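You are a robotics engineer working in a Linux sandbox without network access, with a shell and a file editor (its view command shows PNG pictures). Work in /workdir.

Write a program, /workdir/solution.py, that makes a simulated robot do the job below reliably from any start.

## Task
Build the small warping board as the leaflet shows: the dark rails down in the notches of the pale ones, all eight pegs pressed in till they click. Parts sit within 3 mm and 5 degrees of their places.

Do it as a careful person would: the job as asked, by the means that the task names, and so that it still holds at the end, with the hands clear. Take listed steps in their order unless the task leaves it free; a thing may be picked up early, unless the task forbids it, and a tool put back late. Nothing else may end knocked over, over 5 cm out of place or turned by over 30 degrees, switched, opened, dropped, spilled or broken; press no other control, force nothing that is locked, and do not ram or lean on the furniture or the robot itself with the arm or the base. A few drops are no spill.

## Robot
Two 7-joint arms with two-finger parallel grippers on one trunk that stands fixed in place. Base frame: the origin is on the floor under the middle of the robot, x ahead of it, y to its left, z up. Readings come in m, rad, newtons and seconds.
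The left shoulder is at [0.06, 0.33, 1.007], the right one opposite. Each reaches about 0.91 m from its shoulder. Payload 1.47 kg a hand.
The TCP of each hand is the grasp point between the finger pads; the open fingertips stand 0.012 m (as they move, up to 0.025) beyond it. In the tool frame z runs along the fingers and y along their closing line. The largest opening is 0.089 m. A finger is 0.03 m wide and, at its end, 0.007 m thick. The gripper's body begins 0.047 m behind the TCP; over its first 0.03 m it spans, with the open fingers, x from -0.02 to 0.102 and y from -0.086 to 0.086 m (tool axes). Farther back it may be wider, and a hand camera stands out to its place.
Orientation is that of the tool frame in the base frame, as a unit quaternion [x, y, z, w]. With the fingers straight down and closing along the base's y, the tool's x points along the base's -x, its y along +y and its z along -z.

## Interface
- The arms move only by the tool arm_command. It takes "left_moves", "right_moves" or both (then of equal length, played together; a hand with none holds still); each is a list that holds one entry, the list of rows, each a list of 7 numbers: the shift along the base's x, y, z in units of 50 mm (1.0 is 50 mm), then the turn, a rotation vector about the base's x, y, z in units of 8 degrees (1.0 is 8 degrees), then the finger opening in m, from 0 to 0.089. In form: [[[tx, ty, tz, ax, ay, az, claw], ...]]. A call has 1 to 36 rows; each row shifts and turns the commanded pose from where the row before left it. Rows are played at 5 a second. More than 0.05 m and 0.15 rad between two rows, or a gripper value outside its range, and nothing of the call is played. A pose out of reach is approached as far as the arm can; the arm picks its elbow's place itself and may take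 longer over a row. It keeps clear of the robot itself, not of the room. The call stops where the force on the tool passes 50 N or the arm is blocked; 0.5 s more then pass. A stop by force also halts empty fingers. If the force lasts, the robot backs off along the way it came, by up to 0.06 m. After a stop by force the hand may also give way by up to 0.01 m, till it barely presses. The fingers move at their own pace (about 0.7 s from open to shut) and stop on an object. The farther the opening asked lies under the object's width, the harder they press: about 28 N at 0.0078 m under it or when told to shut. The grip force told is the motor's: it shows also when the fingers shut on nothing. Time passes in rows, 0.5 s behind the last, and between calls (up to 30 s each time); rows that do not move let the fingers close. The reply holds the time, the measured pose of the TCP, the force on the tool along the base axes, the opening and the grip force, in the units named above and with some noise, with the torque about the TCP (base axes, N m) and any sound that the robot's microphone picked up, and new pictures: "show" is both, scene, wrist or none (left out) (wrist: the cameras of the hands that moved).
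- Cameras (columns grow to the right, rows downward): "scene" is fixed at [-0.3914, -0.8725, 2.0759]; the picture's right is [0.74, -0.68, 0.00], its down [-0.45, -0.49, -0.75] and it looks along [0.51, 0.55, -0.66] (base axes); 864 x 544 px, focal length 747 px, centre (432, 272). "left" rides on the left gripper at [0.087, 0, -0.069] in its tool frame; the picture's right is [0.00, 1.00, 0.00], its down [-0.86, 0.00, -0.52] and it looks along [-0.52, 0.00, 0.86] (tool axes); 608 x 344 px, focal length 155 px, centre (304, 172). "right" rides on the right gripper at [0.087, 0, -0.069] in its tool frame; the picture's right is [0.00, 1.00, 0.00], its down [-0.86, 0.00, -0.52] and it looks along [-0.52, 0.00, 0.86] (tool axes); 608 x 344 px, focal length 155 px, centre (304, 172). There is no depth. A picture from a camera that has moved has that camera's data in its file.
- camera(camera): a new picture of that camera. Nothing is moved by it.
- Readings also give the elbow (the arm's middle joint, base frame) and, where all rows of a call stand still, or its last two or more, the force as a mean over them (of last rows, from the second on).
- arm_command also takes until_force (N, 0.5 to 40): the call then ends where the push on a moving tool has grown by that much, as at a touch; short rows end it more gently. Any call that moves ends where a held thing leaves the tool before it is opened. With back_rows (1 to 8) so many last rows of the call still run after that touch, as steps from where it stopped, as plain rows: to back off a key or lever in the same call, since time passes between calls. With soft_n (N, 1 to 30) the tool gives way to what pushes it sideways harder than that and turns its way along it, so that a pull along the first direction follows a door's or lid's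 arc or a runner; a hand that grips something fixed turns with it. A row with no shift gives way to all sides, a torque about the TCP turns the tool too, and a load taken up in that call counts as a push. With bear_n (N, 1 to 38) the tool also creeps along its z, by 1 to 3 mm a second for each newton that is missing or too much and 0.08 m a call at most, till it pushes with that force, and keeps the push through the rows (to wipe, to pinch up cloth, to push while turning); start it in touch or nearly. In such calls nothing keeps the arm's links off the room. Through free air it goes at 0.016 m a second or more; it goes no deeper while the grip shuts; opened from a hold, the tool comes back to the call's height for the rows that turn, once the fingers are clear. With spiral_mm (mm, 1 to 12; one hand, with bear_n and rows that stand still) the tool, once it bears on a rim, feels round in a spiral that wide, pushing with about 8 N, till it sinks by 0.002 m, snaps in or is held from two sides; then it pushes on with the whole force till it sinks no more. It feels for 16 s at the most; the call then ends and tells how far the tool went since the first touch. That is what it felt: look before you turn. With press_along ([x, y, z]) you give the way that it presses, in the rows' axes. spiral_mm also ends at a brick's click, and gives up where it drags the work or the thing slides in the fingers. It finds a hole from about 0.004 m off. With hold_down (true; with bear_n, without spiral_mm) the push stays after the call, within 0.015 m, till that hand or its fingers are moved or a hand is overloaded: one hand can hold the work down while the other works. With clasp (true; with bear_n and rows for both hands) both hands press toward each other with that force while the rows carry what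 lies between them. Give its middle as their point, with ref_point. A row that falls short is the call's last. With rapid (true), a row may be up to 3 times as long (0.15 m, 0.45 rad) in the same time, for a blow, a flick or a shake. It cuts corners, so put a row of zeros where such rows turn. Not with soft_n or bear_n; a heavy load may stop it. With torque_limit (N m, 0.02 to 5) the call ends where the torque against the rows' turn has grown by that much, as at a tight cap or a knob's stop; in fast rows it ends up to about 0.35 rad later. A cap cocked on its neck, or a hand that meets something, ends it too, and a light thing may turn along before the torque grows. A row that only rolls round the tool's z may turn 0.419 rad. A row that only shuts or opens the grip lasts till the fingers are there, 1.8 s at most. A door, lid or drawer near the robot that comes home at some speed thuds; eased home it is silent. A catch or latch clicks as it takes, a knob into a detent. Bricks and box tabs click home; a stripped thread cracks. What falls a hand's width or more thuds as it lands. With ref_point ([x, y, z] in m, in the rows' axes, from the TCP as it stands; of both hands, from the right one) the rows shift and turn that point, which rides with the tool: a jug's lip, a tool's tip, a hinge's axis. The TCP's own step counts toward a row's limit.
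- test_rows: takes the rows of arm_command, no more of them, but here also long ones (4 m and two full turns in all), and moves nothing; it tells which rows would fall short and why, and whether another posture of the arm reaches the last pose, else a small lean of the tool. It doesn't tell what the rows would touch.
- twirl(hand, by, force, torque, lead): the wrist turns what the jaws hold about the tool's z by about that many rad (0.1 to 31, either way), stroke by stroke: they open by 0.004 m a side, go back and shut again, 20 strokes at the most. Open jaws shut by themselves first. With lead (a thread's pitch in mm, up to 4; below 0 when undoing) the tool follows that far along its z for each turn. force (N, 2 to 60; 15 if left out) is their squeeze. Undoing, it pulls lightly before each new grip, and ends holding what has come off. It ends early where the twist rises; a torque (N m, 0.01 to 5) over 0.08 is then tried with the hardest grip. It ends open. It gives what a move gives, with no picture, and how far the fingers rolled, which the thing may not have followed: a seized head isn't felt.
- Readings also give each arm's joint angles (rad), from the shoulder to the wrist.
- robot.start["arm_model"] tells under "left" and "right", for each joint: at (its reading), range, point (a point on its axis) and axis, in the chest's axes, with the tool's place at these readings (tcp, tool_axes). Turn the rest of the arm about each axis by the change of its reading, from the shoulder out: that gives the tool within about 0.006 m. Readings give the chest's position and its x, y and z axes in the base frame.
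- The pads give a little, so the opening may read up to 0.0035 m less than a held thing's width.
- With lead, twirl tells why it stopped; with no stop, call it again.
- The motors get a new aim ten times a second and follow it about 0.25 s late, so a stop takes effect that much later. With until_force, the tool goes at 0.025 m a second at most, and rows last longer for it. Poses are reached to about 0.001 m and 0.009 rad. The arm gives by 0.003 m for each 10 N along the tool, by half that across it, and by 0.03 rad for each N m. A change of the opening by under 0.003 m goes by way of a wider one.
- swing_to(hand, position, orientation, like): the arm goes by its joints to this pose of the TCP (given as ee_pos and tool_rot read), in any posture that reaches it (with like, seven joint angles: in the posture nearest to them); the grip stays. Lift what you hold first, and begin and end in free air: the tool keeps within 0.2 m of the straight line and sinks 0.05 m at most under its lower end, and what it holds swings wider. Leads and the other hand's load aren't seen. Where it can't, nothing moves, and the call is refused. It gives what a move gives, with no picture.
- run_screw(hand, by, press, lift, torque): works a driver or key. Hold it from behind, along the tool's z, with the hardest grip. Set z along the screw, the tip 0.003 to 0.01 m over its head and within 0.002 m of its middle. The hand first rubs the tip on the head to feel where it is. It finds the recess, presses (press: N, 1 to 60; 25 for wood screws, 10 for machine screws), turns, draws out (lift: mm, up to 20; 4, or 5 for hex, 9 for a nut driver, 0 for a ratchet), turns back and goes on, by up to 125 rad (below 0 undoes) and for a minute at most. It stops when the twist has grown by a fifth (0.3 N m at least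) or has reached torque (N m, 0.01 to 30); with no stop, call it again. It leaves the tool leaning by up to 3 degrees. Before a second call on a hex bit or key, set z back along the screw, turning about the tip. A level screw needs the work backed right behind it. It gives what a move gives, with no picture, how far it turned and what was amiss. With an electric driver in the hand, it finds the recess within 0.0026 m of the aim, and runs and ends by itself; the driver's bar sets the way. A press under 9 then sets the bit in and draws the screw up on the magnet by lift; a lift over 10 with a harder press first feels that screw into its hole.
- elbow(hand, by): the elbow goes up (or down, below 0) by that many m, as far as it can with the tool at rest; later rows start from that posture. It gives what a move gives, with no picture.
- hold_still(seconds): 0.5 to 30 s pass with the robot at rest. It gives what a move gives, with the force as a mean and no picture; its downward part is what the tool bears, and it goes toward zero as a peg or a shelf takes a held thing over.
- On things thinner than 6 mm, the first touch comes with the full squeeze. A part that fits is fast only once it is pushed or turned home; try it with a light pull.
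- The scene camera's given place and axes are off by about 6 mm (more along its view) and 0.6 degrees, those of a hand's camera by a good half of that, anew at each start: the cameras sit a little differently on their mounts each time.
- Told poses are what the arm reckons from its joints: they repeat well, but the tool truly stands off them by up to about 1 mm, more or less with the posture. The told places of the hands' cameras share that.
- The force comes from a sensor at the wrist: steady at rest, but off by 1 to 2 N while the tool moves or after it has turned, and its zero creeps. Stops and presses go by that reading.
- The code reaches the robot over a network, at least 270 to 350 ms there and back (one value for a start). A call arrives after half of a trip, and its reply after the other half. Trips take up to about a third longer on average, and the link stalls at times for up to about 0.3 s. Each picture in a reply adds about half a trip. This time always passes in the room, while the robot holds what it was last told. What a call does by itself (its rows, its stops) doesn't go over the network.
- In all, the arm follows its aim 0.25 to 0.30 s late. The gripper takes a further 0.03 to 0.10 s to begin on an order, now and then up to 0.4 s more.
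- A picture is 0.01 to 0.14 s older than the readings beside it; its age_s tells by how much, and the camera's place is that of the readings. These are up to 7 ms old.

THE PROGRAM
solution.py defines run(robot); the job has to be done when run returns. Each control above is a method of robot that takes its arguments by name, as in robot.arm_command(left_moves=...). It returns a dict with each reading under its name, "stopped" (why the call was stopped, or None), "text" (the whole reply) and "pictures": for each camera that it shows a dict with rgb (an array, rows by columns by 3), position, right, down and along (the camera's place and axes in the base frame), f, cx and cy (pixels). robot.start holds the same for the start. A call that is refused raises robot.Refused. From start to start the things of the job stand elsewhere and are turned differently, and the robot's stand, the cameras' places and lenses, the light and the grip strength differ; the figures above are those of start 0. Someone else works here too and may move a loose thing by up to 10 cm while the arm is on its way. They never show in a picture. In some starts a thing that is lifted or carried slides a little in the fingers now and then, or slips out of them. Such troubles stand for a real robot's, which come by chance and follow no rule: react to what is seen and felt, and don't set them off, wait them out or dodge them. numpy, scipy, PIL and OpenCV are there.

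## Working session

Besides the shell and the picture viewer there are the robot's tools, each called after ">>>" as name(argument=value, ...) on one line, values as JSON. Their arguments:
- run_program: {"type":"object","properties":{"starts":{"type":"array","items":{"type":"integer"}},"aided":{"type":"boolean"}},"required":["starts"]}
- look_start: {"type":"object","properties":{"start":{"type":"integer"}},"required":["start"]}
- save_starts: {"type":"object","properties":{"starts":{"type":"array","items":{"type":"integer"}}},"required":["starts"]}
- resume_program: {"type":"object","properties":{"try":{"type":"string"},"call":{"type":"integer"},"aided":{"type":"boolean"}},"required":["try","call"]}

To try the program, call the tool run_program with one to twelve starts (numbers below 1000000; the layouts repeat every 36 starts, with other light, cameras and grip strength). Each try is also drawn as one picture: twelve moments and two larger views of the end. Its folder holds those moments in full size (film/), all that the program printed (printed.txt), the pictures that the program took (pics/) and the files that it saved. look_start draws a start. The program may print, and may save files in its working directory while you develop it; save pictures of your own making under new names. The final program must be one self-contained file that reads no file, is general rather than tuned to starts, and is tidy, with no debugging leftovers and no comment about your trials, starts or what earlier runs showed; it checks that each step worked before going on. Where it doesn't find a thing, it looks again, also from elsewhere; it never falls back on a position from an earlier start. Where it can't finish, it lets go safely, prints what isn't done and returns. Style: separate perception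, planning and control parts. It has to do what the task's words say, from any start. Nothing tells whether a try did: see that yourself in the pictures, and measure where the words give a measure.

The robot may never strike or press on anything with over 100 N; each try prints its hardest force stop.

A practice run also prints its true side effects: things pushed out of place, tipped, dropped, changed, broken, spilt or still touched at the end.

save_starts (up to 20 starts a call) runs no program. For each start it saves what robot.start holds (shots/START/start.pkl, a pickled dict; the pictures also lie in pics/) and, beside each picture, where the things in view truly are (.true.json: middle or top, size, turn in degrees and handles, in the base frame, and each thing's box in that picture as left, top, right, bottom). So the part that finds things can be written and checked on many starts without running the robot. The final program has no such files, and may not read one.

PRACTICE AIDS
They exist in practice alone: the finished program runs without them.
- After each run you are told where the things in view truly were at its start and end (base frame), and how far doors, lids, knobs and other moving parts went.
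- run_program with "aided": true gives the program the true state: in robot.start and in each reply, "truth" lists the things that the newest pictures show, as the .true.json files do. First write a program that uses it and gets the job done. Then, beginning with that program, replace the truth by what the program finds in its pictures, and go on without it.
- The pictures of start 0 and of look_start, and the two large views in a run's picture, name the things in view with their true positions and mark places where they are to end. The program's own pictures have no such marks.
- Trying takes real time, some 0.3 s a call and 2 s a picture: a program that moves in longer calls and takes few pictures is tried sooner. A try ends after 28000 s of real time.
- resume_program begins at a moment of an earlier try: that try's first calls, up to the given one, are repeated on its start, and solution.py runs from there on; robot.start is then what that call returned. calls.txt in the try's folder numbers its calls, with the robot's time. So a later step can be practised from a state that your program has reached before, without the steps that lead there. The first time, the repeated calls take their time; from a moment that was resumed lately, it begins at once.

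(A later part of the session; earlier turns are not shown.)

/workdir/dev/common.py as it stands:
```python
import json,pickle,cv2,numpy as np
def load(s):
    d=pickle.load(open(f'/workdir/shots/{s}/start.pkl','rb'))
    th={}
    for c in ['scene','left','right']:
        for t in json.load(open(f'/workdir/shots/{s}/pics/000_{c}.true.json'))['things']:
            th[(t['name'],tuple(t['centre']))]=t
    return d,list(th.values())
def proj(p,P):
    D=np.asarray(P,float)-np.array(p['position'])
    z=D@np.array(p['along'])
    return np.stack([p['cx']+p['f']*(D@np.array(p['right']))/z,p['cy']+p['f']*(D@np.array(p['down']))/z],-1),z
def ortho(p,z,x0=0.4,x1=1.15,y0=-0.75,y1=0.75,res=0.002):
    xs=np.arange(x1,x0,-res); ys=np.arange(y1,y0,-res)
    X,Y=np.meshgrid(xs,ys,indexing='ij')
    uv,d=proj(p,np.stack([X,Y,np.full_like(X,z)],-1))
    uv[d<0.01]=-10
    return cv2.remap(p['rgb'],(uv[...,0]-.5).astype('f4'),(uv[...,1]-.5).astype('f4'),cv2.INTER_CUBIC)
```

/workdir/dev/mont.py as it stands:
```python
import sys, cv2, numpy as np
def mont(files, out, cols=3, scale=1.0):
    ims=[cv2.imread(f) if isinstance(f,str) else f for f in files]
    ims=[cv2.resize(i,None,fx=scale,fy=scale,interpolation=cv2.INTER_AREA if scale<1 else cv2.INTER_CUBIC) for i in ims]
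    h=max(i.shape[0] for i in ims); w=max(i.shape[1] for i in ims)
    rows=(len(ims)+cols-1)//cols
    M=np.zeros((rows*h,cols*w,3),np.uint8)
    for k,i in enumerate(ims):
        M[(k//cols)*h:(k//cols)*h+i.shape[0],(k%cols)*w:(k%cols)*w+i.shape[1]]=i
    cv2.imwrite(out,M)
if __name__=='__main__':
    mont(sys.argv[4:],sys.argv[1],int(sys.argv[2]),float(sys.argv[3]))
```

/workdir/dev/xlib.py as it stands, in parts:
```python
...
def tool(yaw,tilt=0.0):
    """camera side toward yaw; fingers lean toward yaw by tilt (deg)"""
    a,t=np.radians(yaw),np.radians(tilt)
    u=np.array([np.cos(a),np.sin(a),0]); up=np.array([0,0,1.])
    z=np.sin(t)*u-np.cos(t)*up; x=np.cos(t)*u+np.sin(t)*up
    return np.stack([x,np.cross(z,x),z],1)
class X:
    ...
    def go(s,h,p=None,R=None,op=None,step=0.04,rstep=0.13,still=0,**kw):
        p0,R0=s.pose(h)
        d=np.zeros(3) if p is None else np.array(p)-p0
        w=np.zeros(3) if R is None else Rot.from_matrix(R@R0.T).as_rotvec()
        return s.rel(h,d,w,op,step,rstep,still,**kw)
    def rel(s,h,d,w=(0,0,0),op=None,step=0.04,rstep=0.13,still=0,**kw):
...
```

>>> run_program(starts=[0,5,18], aided=true)

```text
start 0: the program ran to its end; ended at 159 s after 93 calls; force stops 0; side effects: none; picture: runs/005_start0/film.png
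truly, at the start (base frame, m): long pale rail middle [0.628, 0.109, 0.75], turned -107.0 degrees; long pale rail middle [0.757, 0.018, 0.75], turned -77.0 degrees; short dark rail middle [0.785, -0.204, 0.75], turned 165.0 degrees; short dark rail middle [0.708, -0.325, 0.75], turned 23.0 degrees; board peg middle [0.622, 0.469, 0.793], turned 179.0 degrees; board peg middle [0.621, 0.419, 0.793], turned 179.0 degrees; board peg middle [0.621, 0.369, 0.793], turned 179.0 degrees; board peg middle [0.62, 0.319, 0.793], turned 179.0 degrees; board peg middle [0.682, 0.469, 0.793], turned 179.0 degrees; board peg middle [0.681, 0.419, 0.793], turned 179.0 degrees; board peg middle [0.681, 0.369, 0.793], turned 179.0 degrees; board peg middle [0.68, 0.319, 0.793], turned 179.0 degrees; door middle [0.1, 0.772, 0.999], turned to 0.0 degrees (shut 0.0, open 100.0); door lever middle [0.389, 0.772, 1.021], turned to -0.0 degrees (shut 0.0, open 40.0)
truly, at the end (base frame, m): long pale rail middle [0.627, 0.111, 0.75], turned -107.0 degrees; long pale rail middle [0.757, 0.018, 0.75], turned -77.0 degrees; short dark rail middle [0.785, -0.204, 0.75], turned 165.0 degrees; short dark rail middle [0.708, -0.325, 0.75], turned 23.0 degrees; board peg middle [0.622, 0.469, 0.793], turned 179.0 degrees; board peg middle [0.621, 0.419, 0.793], turned 179.0 degrees; board peg middle [0.621, 0.369, 0.793], turned 179.0 degrees; board peg middle [0.639, 0.147, 0.789], turned 162.0 degrees; board peg middle [0.682, 0.469, 0.793], turned 179.0 degrees; board peg middle [0.681, 0.419, 0.793], turned 179.0 degrees; board peg middle [0.681, 0.369, 0.793], turned 179.0 degrees; board peg middle [0.68, 0.319, 0.793], turned 179.0 degrees; peg stand middle [0.651, 0.394, 0.752],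 turned -91.0 degrees; leaflet middle [0.966, 0.23, 0.873], turned -90.0 degrees
truly, parts that move: door turns from 0 (shut) to 100 (open) degrees: 0 at the start, 0 to 0 on the way, 0 at the end; door lever turns from 0 (shut) to 40 (open) degrees: -0 at the start, -0 to -0 on the way, -0 at the end
0, 0.001, 0.003, -0.004] F [-3.0, -2.0, -7.3] M [0.32, -0.48, -0.03] gap 0.0888 0.0 j [0.447, 0.447, -0.066, 1.672, 0.023, 1.021, 0.377]
 t 94.2 p [0.5994, 0.1086, 0.889] q [0.643, 0.766, 0.0, 0.003] F [-1.7, -1.2, -5.0] M [0.18, -0.27, -0.01] gap 0.0888 0.1 j [0.665, 0.464, -0.33, 1.676, 0.173, 1.023, 2.023]
 t 100.1 p [0.5995, 0.1084, 0.8912] q [0.897, -0.325, 0.283, 0.101] F [-2.8, -1.8, -7.1] M [-0.16, -0.83, 0.25] gap 0.0888 0.0 j [-0.248, 0.274, 0.654, 2.253, 0.363, 0.098, -0.707]
 t 120.4 p [0.6093, -0.0555, 0.8309] q [0.726, 0.506, 0.381, -0.267] F [-2.6, 0.3, -0.4] M [0.06, -0.23, -0.31] gap 0.0888 0.0 j [0.312, 0.503, -0.028, 1.988, 1.648, 0.737, -2.313]
STOP stopped in row 14 (left hand): the force on the tool changed by as much as was asked; the commanded pose now lies on the row's line, as far along as the tool got
touch t 126.9 p [0.6392, 0.1453, 0.8244] q [0.919, -0.289, 0.254, 0.082] F [-0.2, 0.2, 0.3] M [-0.01, 0.03, 0.0] gap 0.0167 27.9 j [-0.173, 0.49, 0.466, 2.135, 0.017, 0.061, -0.436]
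[0.6394, 0.1452, 0.8244] [0.0, -0.1, 2.2] [0.03, 0.07, -0.02] {'stopped': None}
[0.6393, 0.1452, 0.8244] [-0.6, 0.3, 4.1] [0.0, 0.1, -0.01] {'stopped': None}
[0.6394, 0.1451, 0.8244] [-1.2, 0.4, 5.6] [0.0, 0.16, -0.02] {'stopped': None}
[0.6392, 0.1452, 0.8244] [-0.7, 0.0, 6.7] [-0.02, 0.12, -0.01] {'stopped': None}
[0.64, 0.1445, 0.8244] [-1.7, 0.2, 8.1] [-0.01, 0.13, 0.0] {'stopped': None}
[0.64, 0.1444, 0.8242] [-1.6, 0.2, 9.2] [-0.02, 0.16, -0.02] {'stopped': None}
[0.64, 0.1444, 0.8242] [-1.7, -0.1, 9.1] [-0.02, 0.12, 0.0] {'stopped': None}
[0.6399, 0.1442, 0.8236] [-2.0, 0.1, 10.4] [-0.03, 0.15, -0.01] {'stopped': None}
[0.6398, 0.1446, 0.8209] [-0.3, -0.4, 8.2] [-0.11, 0.04, -0.02] {'stopped': None, 'heard': 'snap'}
[0.64, 0.1445, 0.82] [-1.1, -0.1, 8.7] [-0.06, 0.09, -0.01] {'stopped': None}
[0.64, 0.1445, 0.8199] [-1.9, 0.3, 10.2] [-0.07, 0.14, -0.03] {'stopped': None}
[0.6401, 0.1444, 0.8199] [-2.7, 0.4, 11.7] [-0.04, 0.17, -0.01] {'stopped': None}
[0.6399, 0.1445, 0.8199] [-2.4, -0.1, 12.5] [-0.05, 0.14, 0.0] {'stopped': None}
[0.6403, 0.1445, 0.8197] [-3.9, 0.7, 14.4] [-0.03, 0.18, 0.03] {'stopped': None}
[0.6403, 0.1446, 0.8197] [-3.6, 0.2, 15.6] [-0.03, 0.21, 0.02] {'stopped': None}
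[0.6404, 0.1446, 0.8196] [-4.2, 0.2, 17.0] [0.0, 0.23, 0.03] {'stopped': None}
pull t 155.9 p [0.6388, 0.1453, 0.8283] q [0.919, -0.289, 0.255, 0.081] F [0.3, -0.1, -1.1] M [0.03, 0.02, -0.02] gap 0.0167 28.4 j [-0.176, 0.48, 0.469, 2.136, 0.017, 0.068, -0.435]

start 5: the program ran to its end; ended at 157 s after 93 calls; force stops 0; side effects: none; picture: runs/005_start5/film.png
truly, at the start (base frame, m): long pale rail middle [0.606, -0.021, 0.75], turned -93.0 degrees; long pale rail middle [0.726, -0.008, 0.75], turned 87.0 degrees; short dark rail middle [0.748, -0.277, 0.75], turned -1.0 degrees; short dark rail middle [0.632, -0.353, 0.75], turned -9.0 degrees; board peg middle [0.625, 0.33, 0.793], turned -155.0 degrees; board peg middle [0.646, 0.285, 0.793], turned -155.0 degrees; board peg middle [0.667, 0.239, 0.793], turned -155.0 degrees; board peg middle [0.689, 0.194, 0.793], turned -155.0 degrees; board peg middle [0.68, 0.355, 0.793], turned -155.0 degrees; board peg middle [0.701, 0.31, 0.793], turned -155.0 degrees; board peg middle [0.722, 0.265, 0.793], turned -155.0 degrees; board peg middle [0.743, 0.219, 0.793], turned -155.0 degrees; door lever middle [0.339, 0.722, 1.021], turned to -0.0 degrees (shut 0.0, open 40.0); door middle [0.05, 0.722, 0.999], turned to 0.0 degrees (shut 0.0, open 100.0)
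truly, at the end (base frame, m): long pale rail middle [0.608, -0.019, 0.75], turned -95.0 degrees; long pale rail middle [0.726, -0.008, 0.75], turned 87.0 degrees; short dark rail middle [0.748, -0.277, 0.75], turned -1.0 degrees; short dark rail middle [0.632, -0.353, 0.75], turned -9.0 degrees; board peg middle [0.625, 0.33, 0.793], turned -155.0 degrees; board peg middle [0.646, 0.285, 0.793], turned -155.0 degrees; board peg middle [0.667, 0.239, 0.793], turned -155.0 degrees; board peg middle [0.612, 0.019, 0.794], turned -171.0 degrees; board peg middle [0.68, 0.355, 0.793], turned -155.0 degrees; board peg middle [0.701, 0.31, 0.793], turned -155.0 degrees; board peg middle [0.722, 0.265, 0.793], turned -155.0 degrees; board peg middle [0.743, 0.219, 0.793], turned -155.0 degrees; peg stand middle [0.684, 0.275, 0.752], turned -65.0 degrees; leaflet middle [0.936, 0.187, 0.873], turned -90.0 degrees
truly, parts that move: door lever turns from 0 (shut) to 40 (open) degrees: -0 at the start, -0 to -0 on the way, -0 at the end; door turns from 0 (shut) to 100 (open) degrees: 0 at the start, 0 to 0 on the way, 0 at the end
, -1.044]
 t 88.8 p [0.5997, -0.0214, 0.8914] q [1.0, 0.0, -0.001, -0.001] F [-2.7, 0.6, 3.7] M [-0.11, -0.34, 0.04] gap 0.0888 0.1 j [0.552, 0.672, 0.038, 1.307, -0.028, 1.164, 0.592]
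 t 93.5 p [0.6, -0.0216, 0.89] q [0.643, 0.766, -0.002, 0.001] F [-1.8, 0.3, 2.7] M [-0.06, -0.23, 0.03] gap 0.0888 0.2 j [0.756, 0.688, -0.264, 1.311, 0.185, 1.168, 2.22]
 t 99.3 p [0.5998, -0.0217, 0.8897] q [0.896, -0.327, 0.283, 0.103] F [-2.4, 0.6, 3.6] M [0.13, 0.01, 0.12] gap 0.0888 0.0 j [0.185, 0.419, 0.375, 2.039, -0.251, 0.11, 0.026]
 t 119.0 p [0.5785, -0.1829, 0.8297] q [0.725, 0.509, 0.379, -0.266] F [0.5, -0.1, 0.3] M [-0.03, 0.04, 0.05] gap 0.0888 0.1 j [1.95, -1.1, -1.906, 2.297, -0.182, 0.215, -1.356]
STOP stopped in row 8 (left hand): the force on the tool changed by as much as was asked; the commanded pose now lies on the row's line, as far along as the tool got
touch t 124.4 p [0.6084, 0.0168, 0.8356] q [0.92, -0.287, 0.257, 0.081] F [0.0, -0.1, -0.8] M [0.0, 0.0, 0.0] gap 0.0168 27.5 j [0.239, 0.489, 0.25, 2.053, -0.298, 0.079, 0.115]
[0.6087, 0.0169, 0.8347] [0.1, -0.2, -0.7] [0.04, 0.03, 0.01] {'stopped': None}
[0.6088, 0.0167, 0.8336] [-0.1, 0.2, -0.9] [-0.02, -0.02, 0.0] {'stopped': None}
[0.6088, 0.0167, 0.8336] [0.0, 0.3, -0.7] [-0.01, 0.0, 0.0] {'stopped': None}
[0.6091, 0.0166, 0.8323] [-0.2, 0.4, -0.4] [-0.03, -0.01, -0.01] {'stopped': None}
[0.609, 0.0167, 0.8323] [-0.1, 0.0, 2.5] [-0.01, 0.0, 0.0] {'stopped': None}
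[0.609, 0.0167, 0.8318] [-0.1, 0.2, 3.9] [0.02, 0.05, -0.01] {'stopped': None}
[0.6089, 0.0169, 0.8295] [0.1, 0.0, 2.7] [-0.01, -0.02, 0.0] {'stopped': None}
[0.6089, 0.0169, 0.8292] [0.1, 0.1, 2.7] [-0.01, -0.01, 0.0] {'stopped': None}
[0.6087, 0.0168, 0.828] [0.6, 0.2, 2.9] [-0.02, 0.05, -0.03] {'stopped': None}
[0.6087, 0.0169, 0.827] [0.4, -0.1, 3.3] [0.06, 0.04, 0.01] {'stopped': None}
[0.6087, 0.0169, 0.8266] [0.0, 0.4, 4.5] [0.07, 0.08, 0.0] {'stopped': None}
[0.6087, 0.0169, 0.8265] [-0.3, 0.4, 4.8] [0.09, 0.08, 0.01] {'stopped': None}
[0.6086, 0.0168, 0.826] [-0.7, 0.7, 5.7] [0.11, 0.09, 0.01] {'stopped': None}
[0.6087, 0.0167, 0.8256] [-1.4, 1.3, 6.9] [0.11, 0.12, 0.01] {'stopped': None}
[0.6088, 0.0166, 0.8255] [-1.3, 1.2, 7.2] [0.11, 0.12, 0.01] {'stopped': None}
[0.6089, 0.0165, 0.8251] [-1.9, 1.8, 8.5] [0.12, 0.17, 0.0] {'stopped': None}
pull t 153.4 p [0.6084, 0.0168, 0.8398] q [0.919, -0.288, 0.256, 0.081] F [0.1, 0.2, -1.6] M [-0.01, -0.03, -0.03] gap 0.0168 27.7 j [0.236, 0.48, 0.255, 2.053, -0.295, 0.087, 0.112]

start 18: the program ran to its end; ended at 149 s after 93 calls; force stops 0; side effects: none; picture: runs/005_start18/film.png
truly, at the start (base frame, m): long pale rail middle [0.579, 0.008, 0.75], turned -87.0 degrees; long pale rail middle [0.738, 0.095, 0.75], turned 93.0 degrees; short dark rail middle [0.667, -0.239, 0.75], turned 13.0 degrees; short dark rail middle [0.705, -0.372, 0.75], turned 12.0 degrees; board peg middle [0.557, 0.41, 0.793], turned 175.0 degrees; board peg middle [0.553, 0.36, 0.793], turned 175.0 degrees; board peg middle [0.55, 0.31, 0.793], turned 175.0 degrees; board peg middle [0.546, 0.26, 0.793], turned 175.0 degrees; board peg middle [0.617, 0.405, 0.793], turned 175.0 degrees; board peg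 middle [0.613, 0.355, 0.793], turned 175.0 degrees; board peg middle [0.609, 0.305, 0.793], turned 175.0 degrees; board peg middle [0.605, 0.255, 0.793], turned 175.0 degrees; peg stand middle [0.581, 0.333, 0.752], turned -95.0 degrees
truly, at the end (base frame, m): long pale rail middle [0.581, 0.01, 0.75], turned -88.0 degrees; long pale rail middle [0.738, 0.095, 0.75], turned 93.0 degrees; short dark rail middle [0.667, -0.239, 0.75], turned 13.0 degrees; short dark rail middle [0.705, -0.372, 0.75], turned 12.0 degrees; board peg middle [0.557, 0.41, 0.793], turned 175.0 degrees; board peg middle [0.553, 0.36, 0.793], turned 175.0 degrees; board peg middle [0.549, 0.31, 0.793], turned 175.0 degrees; board peg middle [0.579, 0.048, 0.789], turned 159.0 degrees; board peg middle [0.617, 0.405, 0.793], turned 175.0 degrees; board peg middle [0.613, 0.355, 0.793], turned 175.0 degrees; board peg middle [0.609, 0.306, 0.793], turned 175.0 degrees; board peg middle [0.605, 0.256, 0.793], turned 175.0 degrees; peg stand middle [0.581, 0.333, 0.752], turned -95.0 degrees; leaflet middle [0.926, 0.164, 0.873], turned -91.0 degrees
.8904] q [1.0, -0.002, 0.002, 0.003] F [-0.4, 1.2, -1.0] M [-0.19, 0.07, 0.0] gap 0.0887 0.1 j [1.07, 0.75, -0.773, 1.398, 0.539, 1.204, 0.237]
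 t 85.8 p [0.5995, 0.0081, 0.8902] q [0.643, 0.766, 0.0, 0.002] F [-0.1, 0.8, -0.8] M [-0.13, 0.06, -0.01] gap 0.0887 0.1 j [1.21, 0.887, -1.047, 1.379, 0.773, 1.306, 1.878]
 t 91.5 p [0.6004, 0.0076, 0.8908] q [0.897, -0.324, 0.283, 0.103] F [-0.8, 2.1, -0.6] M [-0.33, -0.03, -0.11] gap 0.0887 0.0 j [0.864, 0.372, -0.295, 2.037, 0.845, 0.199, -0.859]
 t 112.0 p [0.547, -0.1542, 0.8294] q [0.727, 0.508, 0.378, -0.265] F [0.4, 2.7, -4.3] M [0.25, -0.13, -0.05] gap 0.0887 0.0 j [0.298, 0.319, -0.225, 2.279, 1.597, 0.899, -2.445]
STOP stopped in row 13 (left hand): the force on the tool changed by as much as was asked; the commanded pose now lies on the row's line, as far along as the tool got
touch t 118.1 p [0.5773, 0.0456, 0.8252] q [0.919, -0.288, 0.256, 0.082] F [-0.2, -0.1, -0.3] M [0.01, -0.01, 0.02] gap 0.0167 22.7 j [0.96, 0.449, -0.382, 2.11, 1.155, 0.152, -1.063]
[0.5775, 0.0456, 0.8252] [-0.5, 0.1, 2.7] [0.02, -0.01, 0.01] {'stopped': None}
[0.5775, 0.0456, 0.8252] [-1.1, 0.4, 4.5] [0.01, 0.04, 0.01] {'stopped': None}
[0.5776, 0.0456, 0.8252] [-1.9, 0.6, 6.3] [0.02, 0.07, 0.03] {'stopped': None}
[0.5777, 0.0456, 0.8252] [-2.1, 0.5, 8.1] [0.09, 0.14, 0.03] {'stopped': None}
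[0.5777, 0.0455, 0.8252] [-2.2, 0.7, 7.9] [0.04, 0.09, 0.02] {'stopped': None}
[0.5777, 0.0456, 0.8251] [-2.1, 0.0, 8.9] [0.01, 0.09, 0.02] {'stopped': None}
[0.5781, 0.0455, 0.8245] [-1.3, 0.2, 10.2] [0.05, 0.07, 0.01] {'stopped': None}
[0.5781, 0.0456, 0.8243] [-1.4, 0.4, 11.2] [0.02, 0.08, 0.0] {'stopped': None}
[0.5778, 0.0455, 0.8215] [-0.5, 0.2, 8.4] [-0.03, 0.02, -0.01] {'stopped': None, 'heard': 'snap'}
[0.578, 0.0456, 0.8208] [-1.6, -0.1, 8.9] [-0.02, 0.05, 0.01] {'stopped': None}
[0.5779, 0.0455, 0.8207] [-1.2, 0.3, 9.7] [0.01, 0.01, 0.01] {'stopped': None}
[0.578, 0.0456, 0.8207] [-2.9, 0.5, 11.9] [-0.01, 0.09, 0.0] {'stopped': None}
[0.5779, 0.0456, 0.8206] [-2.1, 0.9, 13.1] [0.02, 0.13, -0.01] {'stopped': None}
[0.5779, 0.0456, 0.8206] [-2.6, 1.1, 14.8] [0.04, 0.15, 0.0] {'stopped': None}
[0.5781, 0.0456, 0.8205] [-3.2, 1.4, 16.4] [0.01, 0.14, -0.01] {'stopped': None}
[0.5784, 0.0454, 0.8204] [-3.9, 1.5, 17.9] [0.02, 0.16, 0.01] {'stopped': None}
pull t 145.3 p [0.577, 0.0461, 0.8292] q [0.919, -0.289, 0.256, 0.081] F [0.3, -0.1, -1.0] M [0.05, 0.03, 0.0] gap 0.0167 23.2 j [0.965, 0.436, -0.389, 2.117, 1.126, 0.155, -1.037]
```

```bash
cd /workdir; for s in 0 5; do grep -E "^hold|^\[\[|^ \[" runs/005_start$s/printed.txt; done; cd dev; python3 - <<'E'
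import pickle,cv2,numpy as np
from mont import mont
ims=[]
for s in (0,5,18):
    L=pickle.load(open(f'../runs/005_start{s}/log.pkl','rb'))
    for i in (0,1,3,12):
        tag,c,r=L[i]
        im=r['pictures'][c]['rgb'][...,::-1].copy(); cv2.putText(im,f'{i} {tag} {c}',(3,15),0,.5,(0,255,0),1); ims.append(im)
mont([ims[4*j+i] for i in range(4) for j in range(3)],'a.png',3)
E
```

```text
hold [0.6197, -0.0998, 0.8707] [1.0, 0.001, 0.0, 0.0] [-3.8, 1.9, 0.8]
hold [0.6197, -0.0998, 0.8707] [1.0, 0.001, 0.0, 0.0] [-4.1, 1.9, 0.9]
hold [0.6197, -0.0998, 0.8707] [1.0, 0.001, 0.0, 0.0] [-4.3, 1.9, 0.9]
hold [0.6197, -0.0998, 0.8707] [1.0, 0.001, 0.0, 0.0] [-4.4, 2.0, 0.9]
[[-0.3  0.6  0.5  0.5  1.3  1.2  1.2  1.2  1.2  0.4  0.4 -0.4 -0.3 -0.3]
 [ 0.2 -0.6 -0.5 -0.5  0.2  0.1  0.2  0.1  0.1 -0.6 -0.6  0.1  0.   0. ]
 [ 0.7  0.6  0.6  0.5  0.5  0.5  0.5  0.5  0.5  0.5  0.5  0.4  0.4  0.4]]
[[-0.3 -0.3 -0.3 -0.3 -0.3 -0.6 -0.6 -0.2 -0.3 -0.3 -0.3 -0.3 -0.3 -0.3]
 [ 0.   0.   0.   0.   0.   1.6  1.6  0.   0.2  0.2  0.2  0.2  0.2  0.2]
 [ 0.4  0.4  0.4  0.4  0.4  0.6  0.6  0.4  0.4  0.4  0.4  0.4  0.4  0.4]]
hold [0.6189, -0.0997, 0.8704] [1.0, 0.002, 0.0, -0.001] [0.8, -0.2, 0.0]
hold [0.6189, -0.0997, 0.8703] [1.0, 0.002, 0.0, -0.001] [0.9, -0.4, -0.1]
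hold [0.6189, -0.0997, 0.8703] [1.0, 0.002, 0.0, -0.001] [0.8, -0.3, -0.1]
hold [0.6189, -0.0997, 0.8703] [1.0, 0.002, 0.0, -0.001] [0.7, -0.3, 0.1]
[[-0.4  0.4  0.4  0.4  0.4  0.4  0.4  0.4  0.4  0.4  0.4 -0.5 -0.5 -0.5]
 [-0.2  0.4  0.4  0.4  0.4  0.4  0.4  0.4  0.4  0.4  0.4 -0.6 -0.5 -0.5]
 [ 0.3  0.3  0.2  0.2  0.2  0.2  0.2  0.2  0.2  0.2  0.2  0.2  0.2  0.2]]
[[-1.3 -1.2 -1.2 -0.4 -0.4 -0.4 -0.4 -0.4 -0.4 -1.1 -1.  -1.  -0.3 -0.4]
 [ 0.6  0.5  0.5  1.2  1.1  1.1  1.1  1.1  1.1  0.1  0.2  0.2 -0.2 -0.1]
 [ 0.3  0.3  0.3  0.3  0.1  0.2  0.1  0.2  0.2  0.2  0.3  0.3  0.4  0.2]]
```

View /workdir/dev/a.png

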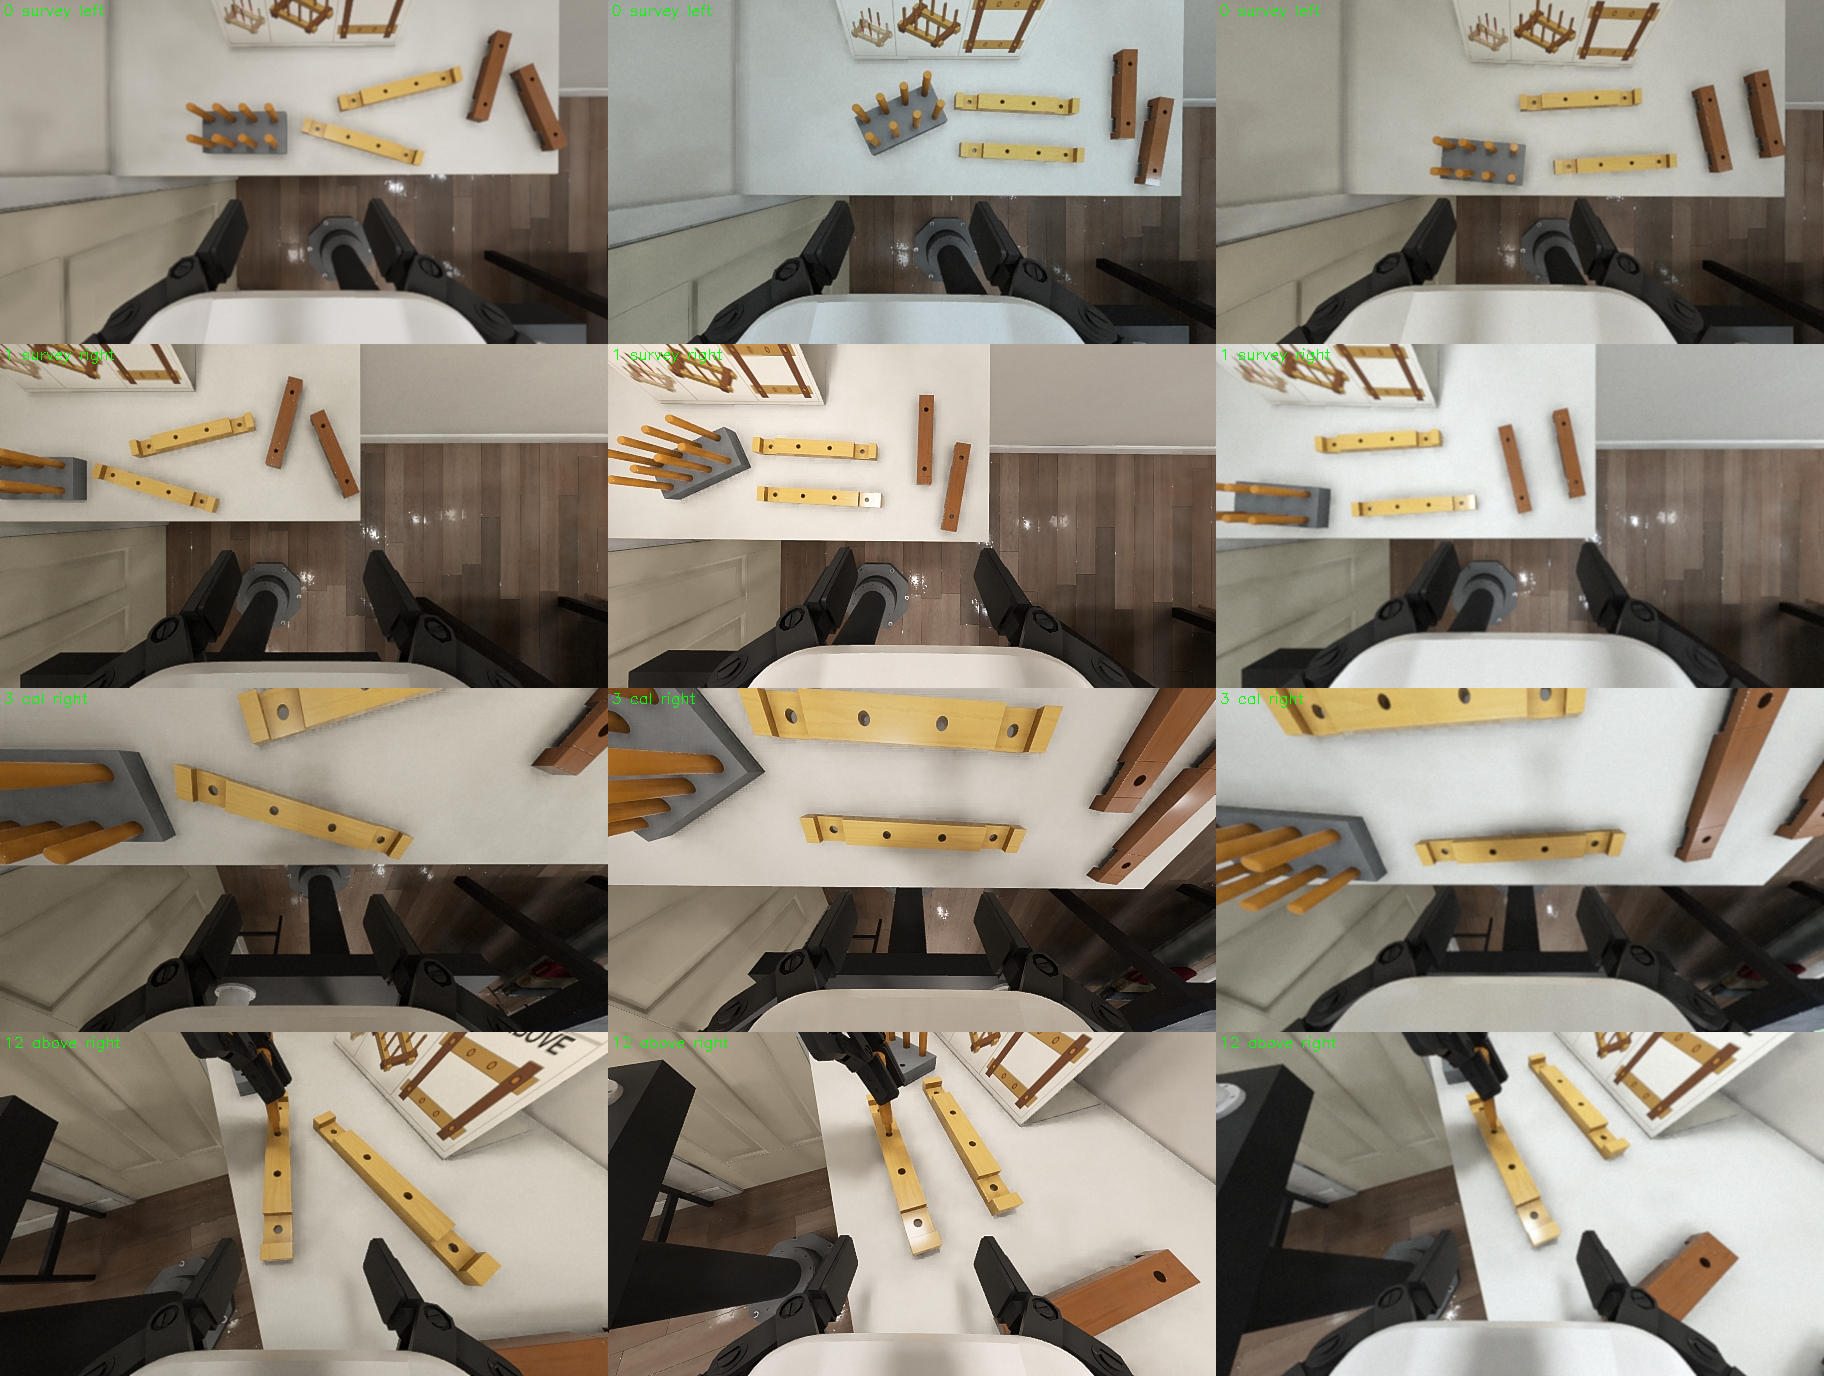

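```bash
cd /workdir; cat > dev/x3.py <<'E'
def run(robot):
    x=X(robot); h='right'
    x.go('right',[0.45,-0.25,1.05])
    x.rel(h,[0,0,0],[0,0,np.sign(x.last[h+'_joint angles'][6])*np.pi],rstep=0.3)
    x.go(h,[0.64,-0.14,0.80],tool(0,0),still=2)
    rng=np.random.default_rng(0); cmd=np.zeros(3); D=[]
    def mv(d,tag,w=(0,0,0),**kw):
        nonlocal cmd
        r=x.rel(h,d,w,**kw); cmd=cmd+d
        D.append((tag,cmd.copy(),r[h+'_ee_pos'],r[h+'_tool_rot'],r[h+'_joint angles'],r[h+'_elbow']))
    for k in range(30): mv(np.array([0.0002,0,0]),'x')
    for k in range(30): mv(np.array([0,0.0002,0]),'y')
    for s in (0.0015,0.003,0.008):
        for k in range(12):
            a=rng.normal(size=3); a*=s/np.linalg.norm(a)
            mv(a,s); mv(-a,s)
    for k in range(12):
        a=rng.normal(size=3); a*=0.003/np.linalg.norm(a)
        mv(a,'uf',until_force=20); mv(-a,'uf',until_force=20)
    for k in range(12):
        a=rng.normal(size=3); a*=0.003/np.linalg.norm(a)
        mv(a,'soft',soft_n=20); mv(-a,'soft',soft_n=20)
    pickle.dump(D,open('D.pkl','wb'))
E
cat dev/xlib.py dev/x3.py > solution.py
```

```text
(no output)
```

>>> run_program(starts=[18], aided=true)

```text
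start 18: the program ran to its end; ended at 198 s after 183 calls; force stops 0; side effects: none; picture: runs/006_start18/film.png
truly, at the start (base frame, m): long pale rail middle [0.579, 0.008, 0.75], turned -87.0 degrees; long pale rail middle [0.738, 0.095, 0.75], turned 93.0 degrees; short dark rail middle [0.667, -0.239, 0.75], turned 13.0 degrees; short dark rail middle [0.705, -0.372, 0.75], turned 12.0 degrees; board peg middle [0.557, 0.41, 0.793], turned 175.0 degrees; board peg middle [0.553, 0.36, 0.793], turned 175.0 degrees; board peg middle [0.55, 0.31, 0.793], turned 175.0 degrees; board peg middle [0.546, 0.26, 0.793], turned 175.0 degrees; board peg middle [0.617, 0.405, 0.793], turned 175.0 degrees; board peg middle [0.613, 0.355, 0.793], turned 175.0 degrees; board peg middle [0.609, 0.305, 0.793], turned 175.0 degrees; board peg middle [0.605, 0.255, 0.793], turned 175.0 degrees; peg stand middle [0.581, 0.333, 0.752], turned -95.0 degrees
truly, at the end (base frame, m): long pale rail middle [0.579, 0.008, 0.75], turned -87.0 degrees; long pale rail middle [0.738, 0.095, 0.75], turned 93.0 degrees; short dark rail middle [0.667, -0.239, 0.75], turned 13.0 degrees; short dark rail middle [0.705, -0.372, 0.75], turned 12.0 degrees; board peg middle [0.557, 0.41, 0.793], turned 175.0 degrees; board peg middle [0.553, 0.36, 0.793], turned 175.0 degrees; board peg middle [0.55, 0.31, 0.793], turned 175.0 degrees; board peg middle [0.546, 0.26, 0.793], turned 175.0 degrees; board peg middle [0.617, 0.405, 0.793], turned 175.0 degrees; board peg middle [0.613, 0.355, 0.793], turned 175.0 degrees; board peg middle [0.609, 0.305, 0.793], turned 175.0 degrees; board peg middle [0.605, 0.255, 0.793], turned 175.0 degrees; peg stand middle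 [0.581, 0.333, 0.752], turned -95.0 degrees; leaflet middle [0.926, 0.164, 0.873], turned -91.0 degrees
```

```bash
cd /workdir; python3 - <<'E'
import pickle,numpy as np
np.set_printoptions(precision=1,suppress=True,linewidth=220)
D=pickle.load(open('runs/006_start18/D.pkl','rb'))
c=np.array([d[1] for d in D])*1000; p=(np.array([d[2] for d in D])-[.64,-.14,.8])*1000; j=np.array([d[4] for d in D])*1000; q=np.array([d[3] for d in D])*2000
tags=np.array([str(d[0]) for d in D])
for t in ('x','y'):
    m=tags==t; print(p[m].T); print((j[m]-j[0]).T.round().astype(int))
for t in np.unique(tags):
    m=tags==t; e=(p-c)[m]; print(t,e.mean(0).round(2).tolist(),e.std(0).round(2).tolist(),q[m].std(0))
m=tags=='0.003'; print((p-c)[m].T)
E
```

```text
[[ 0.1  0.1  0.1  0.1  1.   1.4  1.2  1.2  1.2  2.1  2.1  2.1  2.1  2.1  3.3  3.1  3.1  3.1  3.1  3.1  4.4  4.3  4.3  4.3  4.3  5.6  5.6  5.6  5.6  5.5]
 [ 1.   1.   1.   1.   1.3  0.3  0.6  0.6  0.6  1.2  1.2  1.1  1.1  1.1  0.4  0.5  0.6  0.6  0.6  0.5  1.1  1.1  1.1  1.1  1.1  0.3  0.5  0.5  0.5  0.5]
 [-0.3 -0.4 -0.4 -0.4 -0.4 -0.5 -0.5 -0.5 -0.5 -0.3 -0.4 -0.4 -0.4 -0.4 -0.4 -0.5 -0.5 -0.5 -0.5 -0.5 -0.5 -0.4 -0.5 -0.5 -0.4 -0.6 -0.4 -0.5 -0.4 -0.5]]
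[[  0   0   0   0   2   0   0   0   0   0   0   0   0   0   0   0   0   0   0   0   0   0   0   0   0   0   0   0   0   0]
 [  0   1   1   1   3   3   3   3   3   7   7   7   7   7  10  10  10  10  10  10  14  14  14  14  14  17  17  17  17  17]
 [  0   0   0   0   0  -2  -2  -2  -2  -2  -2  -2  -2  -2  -2  -2  -2  -2  -2  -2  -2  -2  -2  -2  -2  -2  -2  -2  -2  -2]
 [  0   0   0   0  -6  -7  -6  -6  -6 -12 -11 -11 -11 -11 -18 -18 -18 -18 -18 -18 -23 -23 -23 -23 -23 -30 -30 -30 -30 -30]
 [  0   0   0   0   0   0   0   0   0   0   0   0   0   0   0   0   0   0   0   0   0   0   0   0   0   0   0   0   0   0]
 [  0   0   0   0   2   2   2   2   2   5   4   4   4   4   7   7   7   7   7   7   9   9   9   9   9  12  12  12  12  12]
 [  0   0   0   0   0  -1  -1  -1  -1   0   0   0   0   0  -1  -1  -1  -1  -1  -1  -1  -1  -1  -1  -1  -3  -3  -3  -3  -3]]
[[ 5.6  5.6  6.2  6.3  6.3  6.3  6.3  6.3  5.5  5.6  5.6  5.6  5.6  6.   6.1  6.1  6.1  6.1  6.1  5.9  5.9  5.9  5.9  5.9  5.9  6.3  6.3  6.3  6.3  6.3]
 [ 0.5  0.5  1.9  1.8  1.7  1.8  1.8  1.7  3.   2.9  2.9  2.9  2.9  4.2  4.1  4.1  4.1  4.1  4.1  5.2  5.   5.   5.   5.   5.   6.4  6.3  6.3  6.3  6.3]
 [-0.4 -0.4 -0.4 -0.2 -0.3 -0.3 -0.3 -0.3 -0.4 -0.4 -0.4 -0.4 -0.4 -0.5 -0.4 -0.4 -0.4 -0.4 -0.4 -0.3 -0.2 -0.2 -0.2 -0.2 -0.2 -0.4 -0.5 -0.4 -0.4 -0.4]]
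[[  0   0   2   2   2   2   2   2   4   4   4   4   4   5   5   5   5   5   5   7   7   7   7   7   7   9   9   9   9   9]
 [ 17  17  21  21  21  21  21  21  21  21  21  21  21  22  22  22  22  22  22  22  22  22  22  22  22  26  26  26  26  26]
 [ -2  -2  -2  -2  -2  -2  -2  -2  -2  -2  -2  -2  -2  -2  -2  -2  -2  -2  -2  -2  -2  -2  -2  -2  -2  -2  -2  -2  -2  -2]
 [-30 -30 -33 -33 -33 -33 -33 -33 -33 -33 -33 -33 -33 -39 -39 -39 -39 -39 -39 -37 -37 -37 -37 -37 -37 -42 -42 -42 -42 -42]
 [  0   0   0   0   0   0   0   0   0   0   0   0   0   0   0   0   0   0   0   0   0   0   0   0   0   0   0   0   0   0]
 [ 12  12  14  14  14  14  14  14  14  14  14  14  14  16  16  16  16  16  16  16  16  16  16  16  16  18  18  18  18  18]
 [ -3  -3  -1  -1  -1  -1  -1  -1   0   0   0   0   0   2   2   2   2   2   2   4   4   4   4   4   4   5   5   5   5   5]]
0.0015 [0.03, 0.64, -0.34] [0.24, 0.22, 0.31] [0. 0. 0. 0.]
0.003 [0.04, 0.68, -0.13] [0.29, 0.3, 0.32] [0.  0.  0.4 0.4]
0.008 [-0.18, 0.65, -0.28] [0.28, 0.31, 0.36] [0.  0.  0.6 0.7]
soft [0.01, 0.58, -0.24] [0.26, 0.27, 0.29] [0.  0.  0.4 0. ]
uf [0.05, 0.65, -0.13] [0.33, 0.23, 0.33] [0. 0. 0. 0.]
x [-0.26, 0.8, -0.45] [0.34, 0.31, 0.07] [0. 0. 0. 0.]
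y [0.01, 0.66, -0.35] [0.27, 0.38, 0.09] [0. 0. 0. 0.]
[[-0.1  0.4  0.4  0.  -0.1  0.3 -0.3  0.4  0.3 -0.2  0.4 -0.1 -0.5  0.2  0.3  0.2  0.   0.1 -0.4  0.2  0.2 -0.4 -0.  -0.4]
 [ 1.5  0.6  0.4  0.9  0.2  0.5  0.7  0.7  0.3  0.6  0.9  0.8  0.4  0.4  0.9  1.1  1.1  0.8  0.4  0.4  1.   0.6  0.6  0.6]
 [-0.4 -0.1 -0.  -0.3 -0.3 -0.1 -0.2 -0.1 -0.4 -0.2 -0.2 -0.3  0.3 -0.2  0.2 -0.3  0.4 -0.9 -0.3 -0.4  0.6 -0.3  0.4  0. ]]
```

```bash
cd /workdir/dev; python3 - <<'E'
import pickle,cv2,numpy as np
from common import *
np.set_printoptions(precision=2,suppress=True,linewidth=200)
def white(p):
    X,Y=np.meshgrid(np.linspace(.57,.8,20),np.linspace(-.35,.4,40))
    uv,z=proj(p,np.stack([X.ravel(),Y.ravel(),np.full(X.size,.74)],1))
    ok=(z>0)&(uv[:,0]>0)&(uv[:,0]<607)&(uv[:,1]>0)&(uv[:,1]<285)
    c=p['rgb'][uv[ok,1].astype(int),uv[ok,0].astype(int)].astype(float)
    c=c[c[:,2]>=np.percentile(c[:,2],50)]
    return np.median(c,0)
def stats(p,th):
    w=white(p); im=p['rgb']/w; out={}
    for t in th:
        if 'rail' in t['name']:
            u=np.array([np.cos(np.radians(t['yaw'])),np.sin(np.radians(t['yaw'])),0])
            P=np.array(t['centre'])+[0,0,.01]+np.array([-.054,-.02,-.01,0,.01,.02,.054,.09,-.09])[:,None]*u; k=t['name'].split()[1]
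        elif t['name']=='board peg':
            P=np.array(t['centre'])+np.array([0.01,.02,.03,.04])[:,None]*[0,0,1]; k='peg'
        else: continue
        uv,z=proj(p,P); ok=(z>0)&(uv[:,0]>0)&(uv[:,0]<607)&(uv[:,1]>0)&(uv[:,1]<285)
        c=im[uv[ok,1].astype(int),uv[ok,0].astype(int)]
        c=c[(c[:,0]>.2)&(c[:,0]-c[:,2]>.1)]
        out.setdefault(k,[]).extend(c)
    s=f'{w}'
    for k in ('pale','peg','dark'):
        c=np.array(out.get(k,[]))
        if len(c)<3: s+=' '*42; continue
        h=(c[:,1]-c[:,2])/(c[:,0]-c[:,2]); sat=1-c[:,2]/c[:,0]
        s+=f' {k} R{np.median(c[:,0]):.2f} s{np.percentile(sat,[10,90])} h{np.percentile(h,[10,90])}'
    return s
for s in (0,5,18):
    L=pickle.load(open(f'../runs/005_start{s}/log.pkl','rb')); d,th=load(s)
    for i in (0,1,7): print(s,stats(L[i][2]['pictures'][L[i][1]],th))
for s in range(0,36,2):
    d,th=load(s); print(s,stats(d['pictures']['right'],th))
E
```

```text
0 [208. 204. 196.] pale R1.03 s[0.47 0.52] h[0.69 0.71] peg R0.72 s[0.68 0.76] h[0.52 0.57] dark R0.64 s[0.5 0.6] h[0.39 0.42]
0 [199. 192. 179.] pale R1.03 s[0.5  0.52] h[0.69 0.71] peg R0.71 s[0.71 0.76] h[0.53 0.55] dark R0.66 s[0.53 0.64] h[0.4  0.42]
0 [219. 215. 208.] pale R1.00 s[0.48 0.54] h[0.67 0.7 ] peg R0.71 s[0.72 0.78] h[0.53 0.56]                                          
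5 [190. 201. 200.] pale R1.03 s[0.47 0.49] h[0.7  0.73] peg R0.79 s[0.62 0.75] h[0.51 0.58] dark R0.66 s[0.5 0.6] h[0.39 0.42]
5 [234. 226. 215.] pale R1.03 s[0.43 0.49] h[0.72 0.73] peg R0.78 s[0.66 0.78] h[0.55 0.59] dark R0.65 s[0.6  0.66] h[0.41 0.43]
5 [192. 202. 202.] pale R1.05 s[0.35 0.55] h[0.65 0.73] peg R0.70 s[0.75 0.8 ] h[0.53 0.54] dark R0.72 s[0.31 0.56] h[0.33 0.42]
18 [193. 192. 183.] pale R1.02 s[0.47 0.51] h[0.68 0.72] peg R0.72 s[0.37 0.77] h[0.51 0.56] dark R0.62 s[0.19 0.4 ] h[0.36 0.41]
18 [229. 232. 230.] pale R1.02 s[0.46 0.51] h[0.7  0.72] peg R0.68 s[0.56 0.71] h[0.51 0.55] dark R0.64 s[0.54 0.63] h[0.4  0.43]
18 [214. 213. 204.] pale R1.00 s[0.46 0.57] h[0.62 0.72] peg R0.72 s[0.73 0.78] h[0.54 0.57] dark R0.72 s[0.28 0.49] h[0.34 0.42]
0 [187. 180. 167.] pale R1.04 s[0.5  0.52] h[0.68 0.71] peg R0.76 s[0.73 0.78] h[0.53 0.55] dark R0.60 s[0.58 0.61] h[0.4  0.44]
2 [232. 225. 210.] pale R1.04 s[0.46 0.49] h[0.7  0.73] peg R0.76 s[0.71 0.76] h[0.53 0.57] dark R0.64 s[0.58 0.62] h[0.42 0.44]
4 [214. 209. 200.] pale R1.03 s[0.46 0.49] h[0.69 0.74] peg R0.73 s[0.65 0.76] h[0.53 0.58] dark R0.67 s[0.56 0.6 ] h[0.41 0.44]
6 [190. 192. 190.] pale R1.03 s[0.44 0.48] h[0.71 0.74] peg R0.80 s[0.63 0.75] h[0.56 0.59] dark R0.65 s[0.59 0.62] h[0.43 0.46]
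8 [203. 203. 198.] pale R1.00 s[0.47 0.51] h[0.68 0.73] peg R0.70 s[0.3  0.62] h[0.46 0.53] dark R0.67 s[0.55 0.63] h[0.41 0.43]
10 [202. 195. 187.] pale R1.03 s[0.49 0.53] h[0.68 0.71] peg R0.68 s[0.42 0.68] h[0.49 0.54] dark R0.65 s[0.56 0.61] h[0.4  0.42]
12 [207. 205. 200.] pale R1.02 s[0.46 0.5 ] h[0.69 0.73] peg R0.75 s[0.69 0.76] h[0.53 0.56] dark R0.63 s[0.59 0.64] h[0.39 0.45]
14 [226. 223. 210.] pale R1.00 s[0.36 0.48] h[0.69 0.74] peg R0.76 s[0.17 0.76] h[0.53 0.57] dark R0.65 s[0.58 0.65] h[0.43 0.45]
16 [213. 202. 186.] pale R1.04 s[0.47 0.51] h[0.67 0.71] peg R0.73 s[0.6  0.76] h[0.53 0.56] dark R0.62 s[0.57 0.64] h[0.4  0.45]
18 [237. 240. 237.] pale R1.03 s[0.46 0.48] h[0.69 0.73] peg R0.69 s[0.71 0.77] h[0.52 0.55] dark R0.63 s[0.58 0.61] h[0.4  0.43]
20 [220. 211. 199.] pale R1.03 s[0.45 0.51] h[0.7  0.73] peg R0.75 s[0.7  0.76] h[0.55 0.57] dark R0.66 s[0.59 0.63] h[0.41 0.43]
22 [228. 226. 211.] pale R1.04 s[0.48 0.51] h[0.68 0.71] peg R0.71 s[0.68 0.76] h[0.53 0.56] dark R0.64 s[0.6  0.64] h[0.42 0.43]
24 [174. 170. 161.] pale R1.06 s[0.49 0.52] h[0.67 0.7 ] peg R0.70 s[0.57 0.78] h[0.49 0.54] dark R0.64 s[0.58 0.64] h[0.4  0.42]
26 [254. 244. 230.] pale R1.00 s[0.41 0.46] h[0.71 0.77] peg R0.70 s[0.23 0.63] h[0.46 0.52] dark R0.65 s[0.59 0.62] h[0.4  0.42]
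28 [234. 230. 223.] pale R1.00 s[0.4  0.49] h[0.65 0.7 ] peg R0.73 s[0.47 0.76] h[0.51 0.56] dark R0.65 s[0.57 0.61] h[0.41 0.42]
30 [199. 192. 181.] pale R1.04 s[0.47 0.5 ] h[0.69 0.73] peg R0.64 s[0.64 0.79] h[0.53 0.57] dark R0.66 s[0.6  0.65] h[0.41 0.43]
32 [209. 206. 201.] pale R1.05 s[0.45 0.5 ] h[0.69 0.72] peg R0.71 s[0.69 0.76] h[0.52 0.57] dark R0.65 s[0.56 0.61] h[0.41 0.43]
34 [135. 135. 127.] pale R1.01 s[0.5  0.51] h[0.69 0.71] peg R0.74 s[0.73 0.79] h[0.53 0.56] dark R0.61 s[0.62 0.68] h[0.41 0.43]
```

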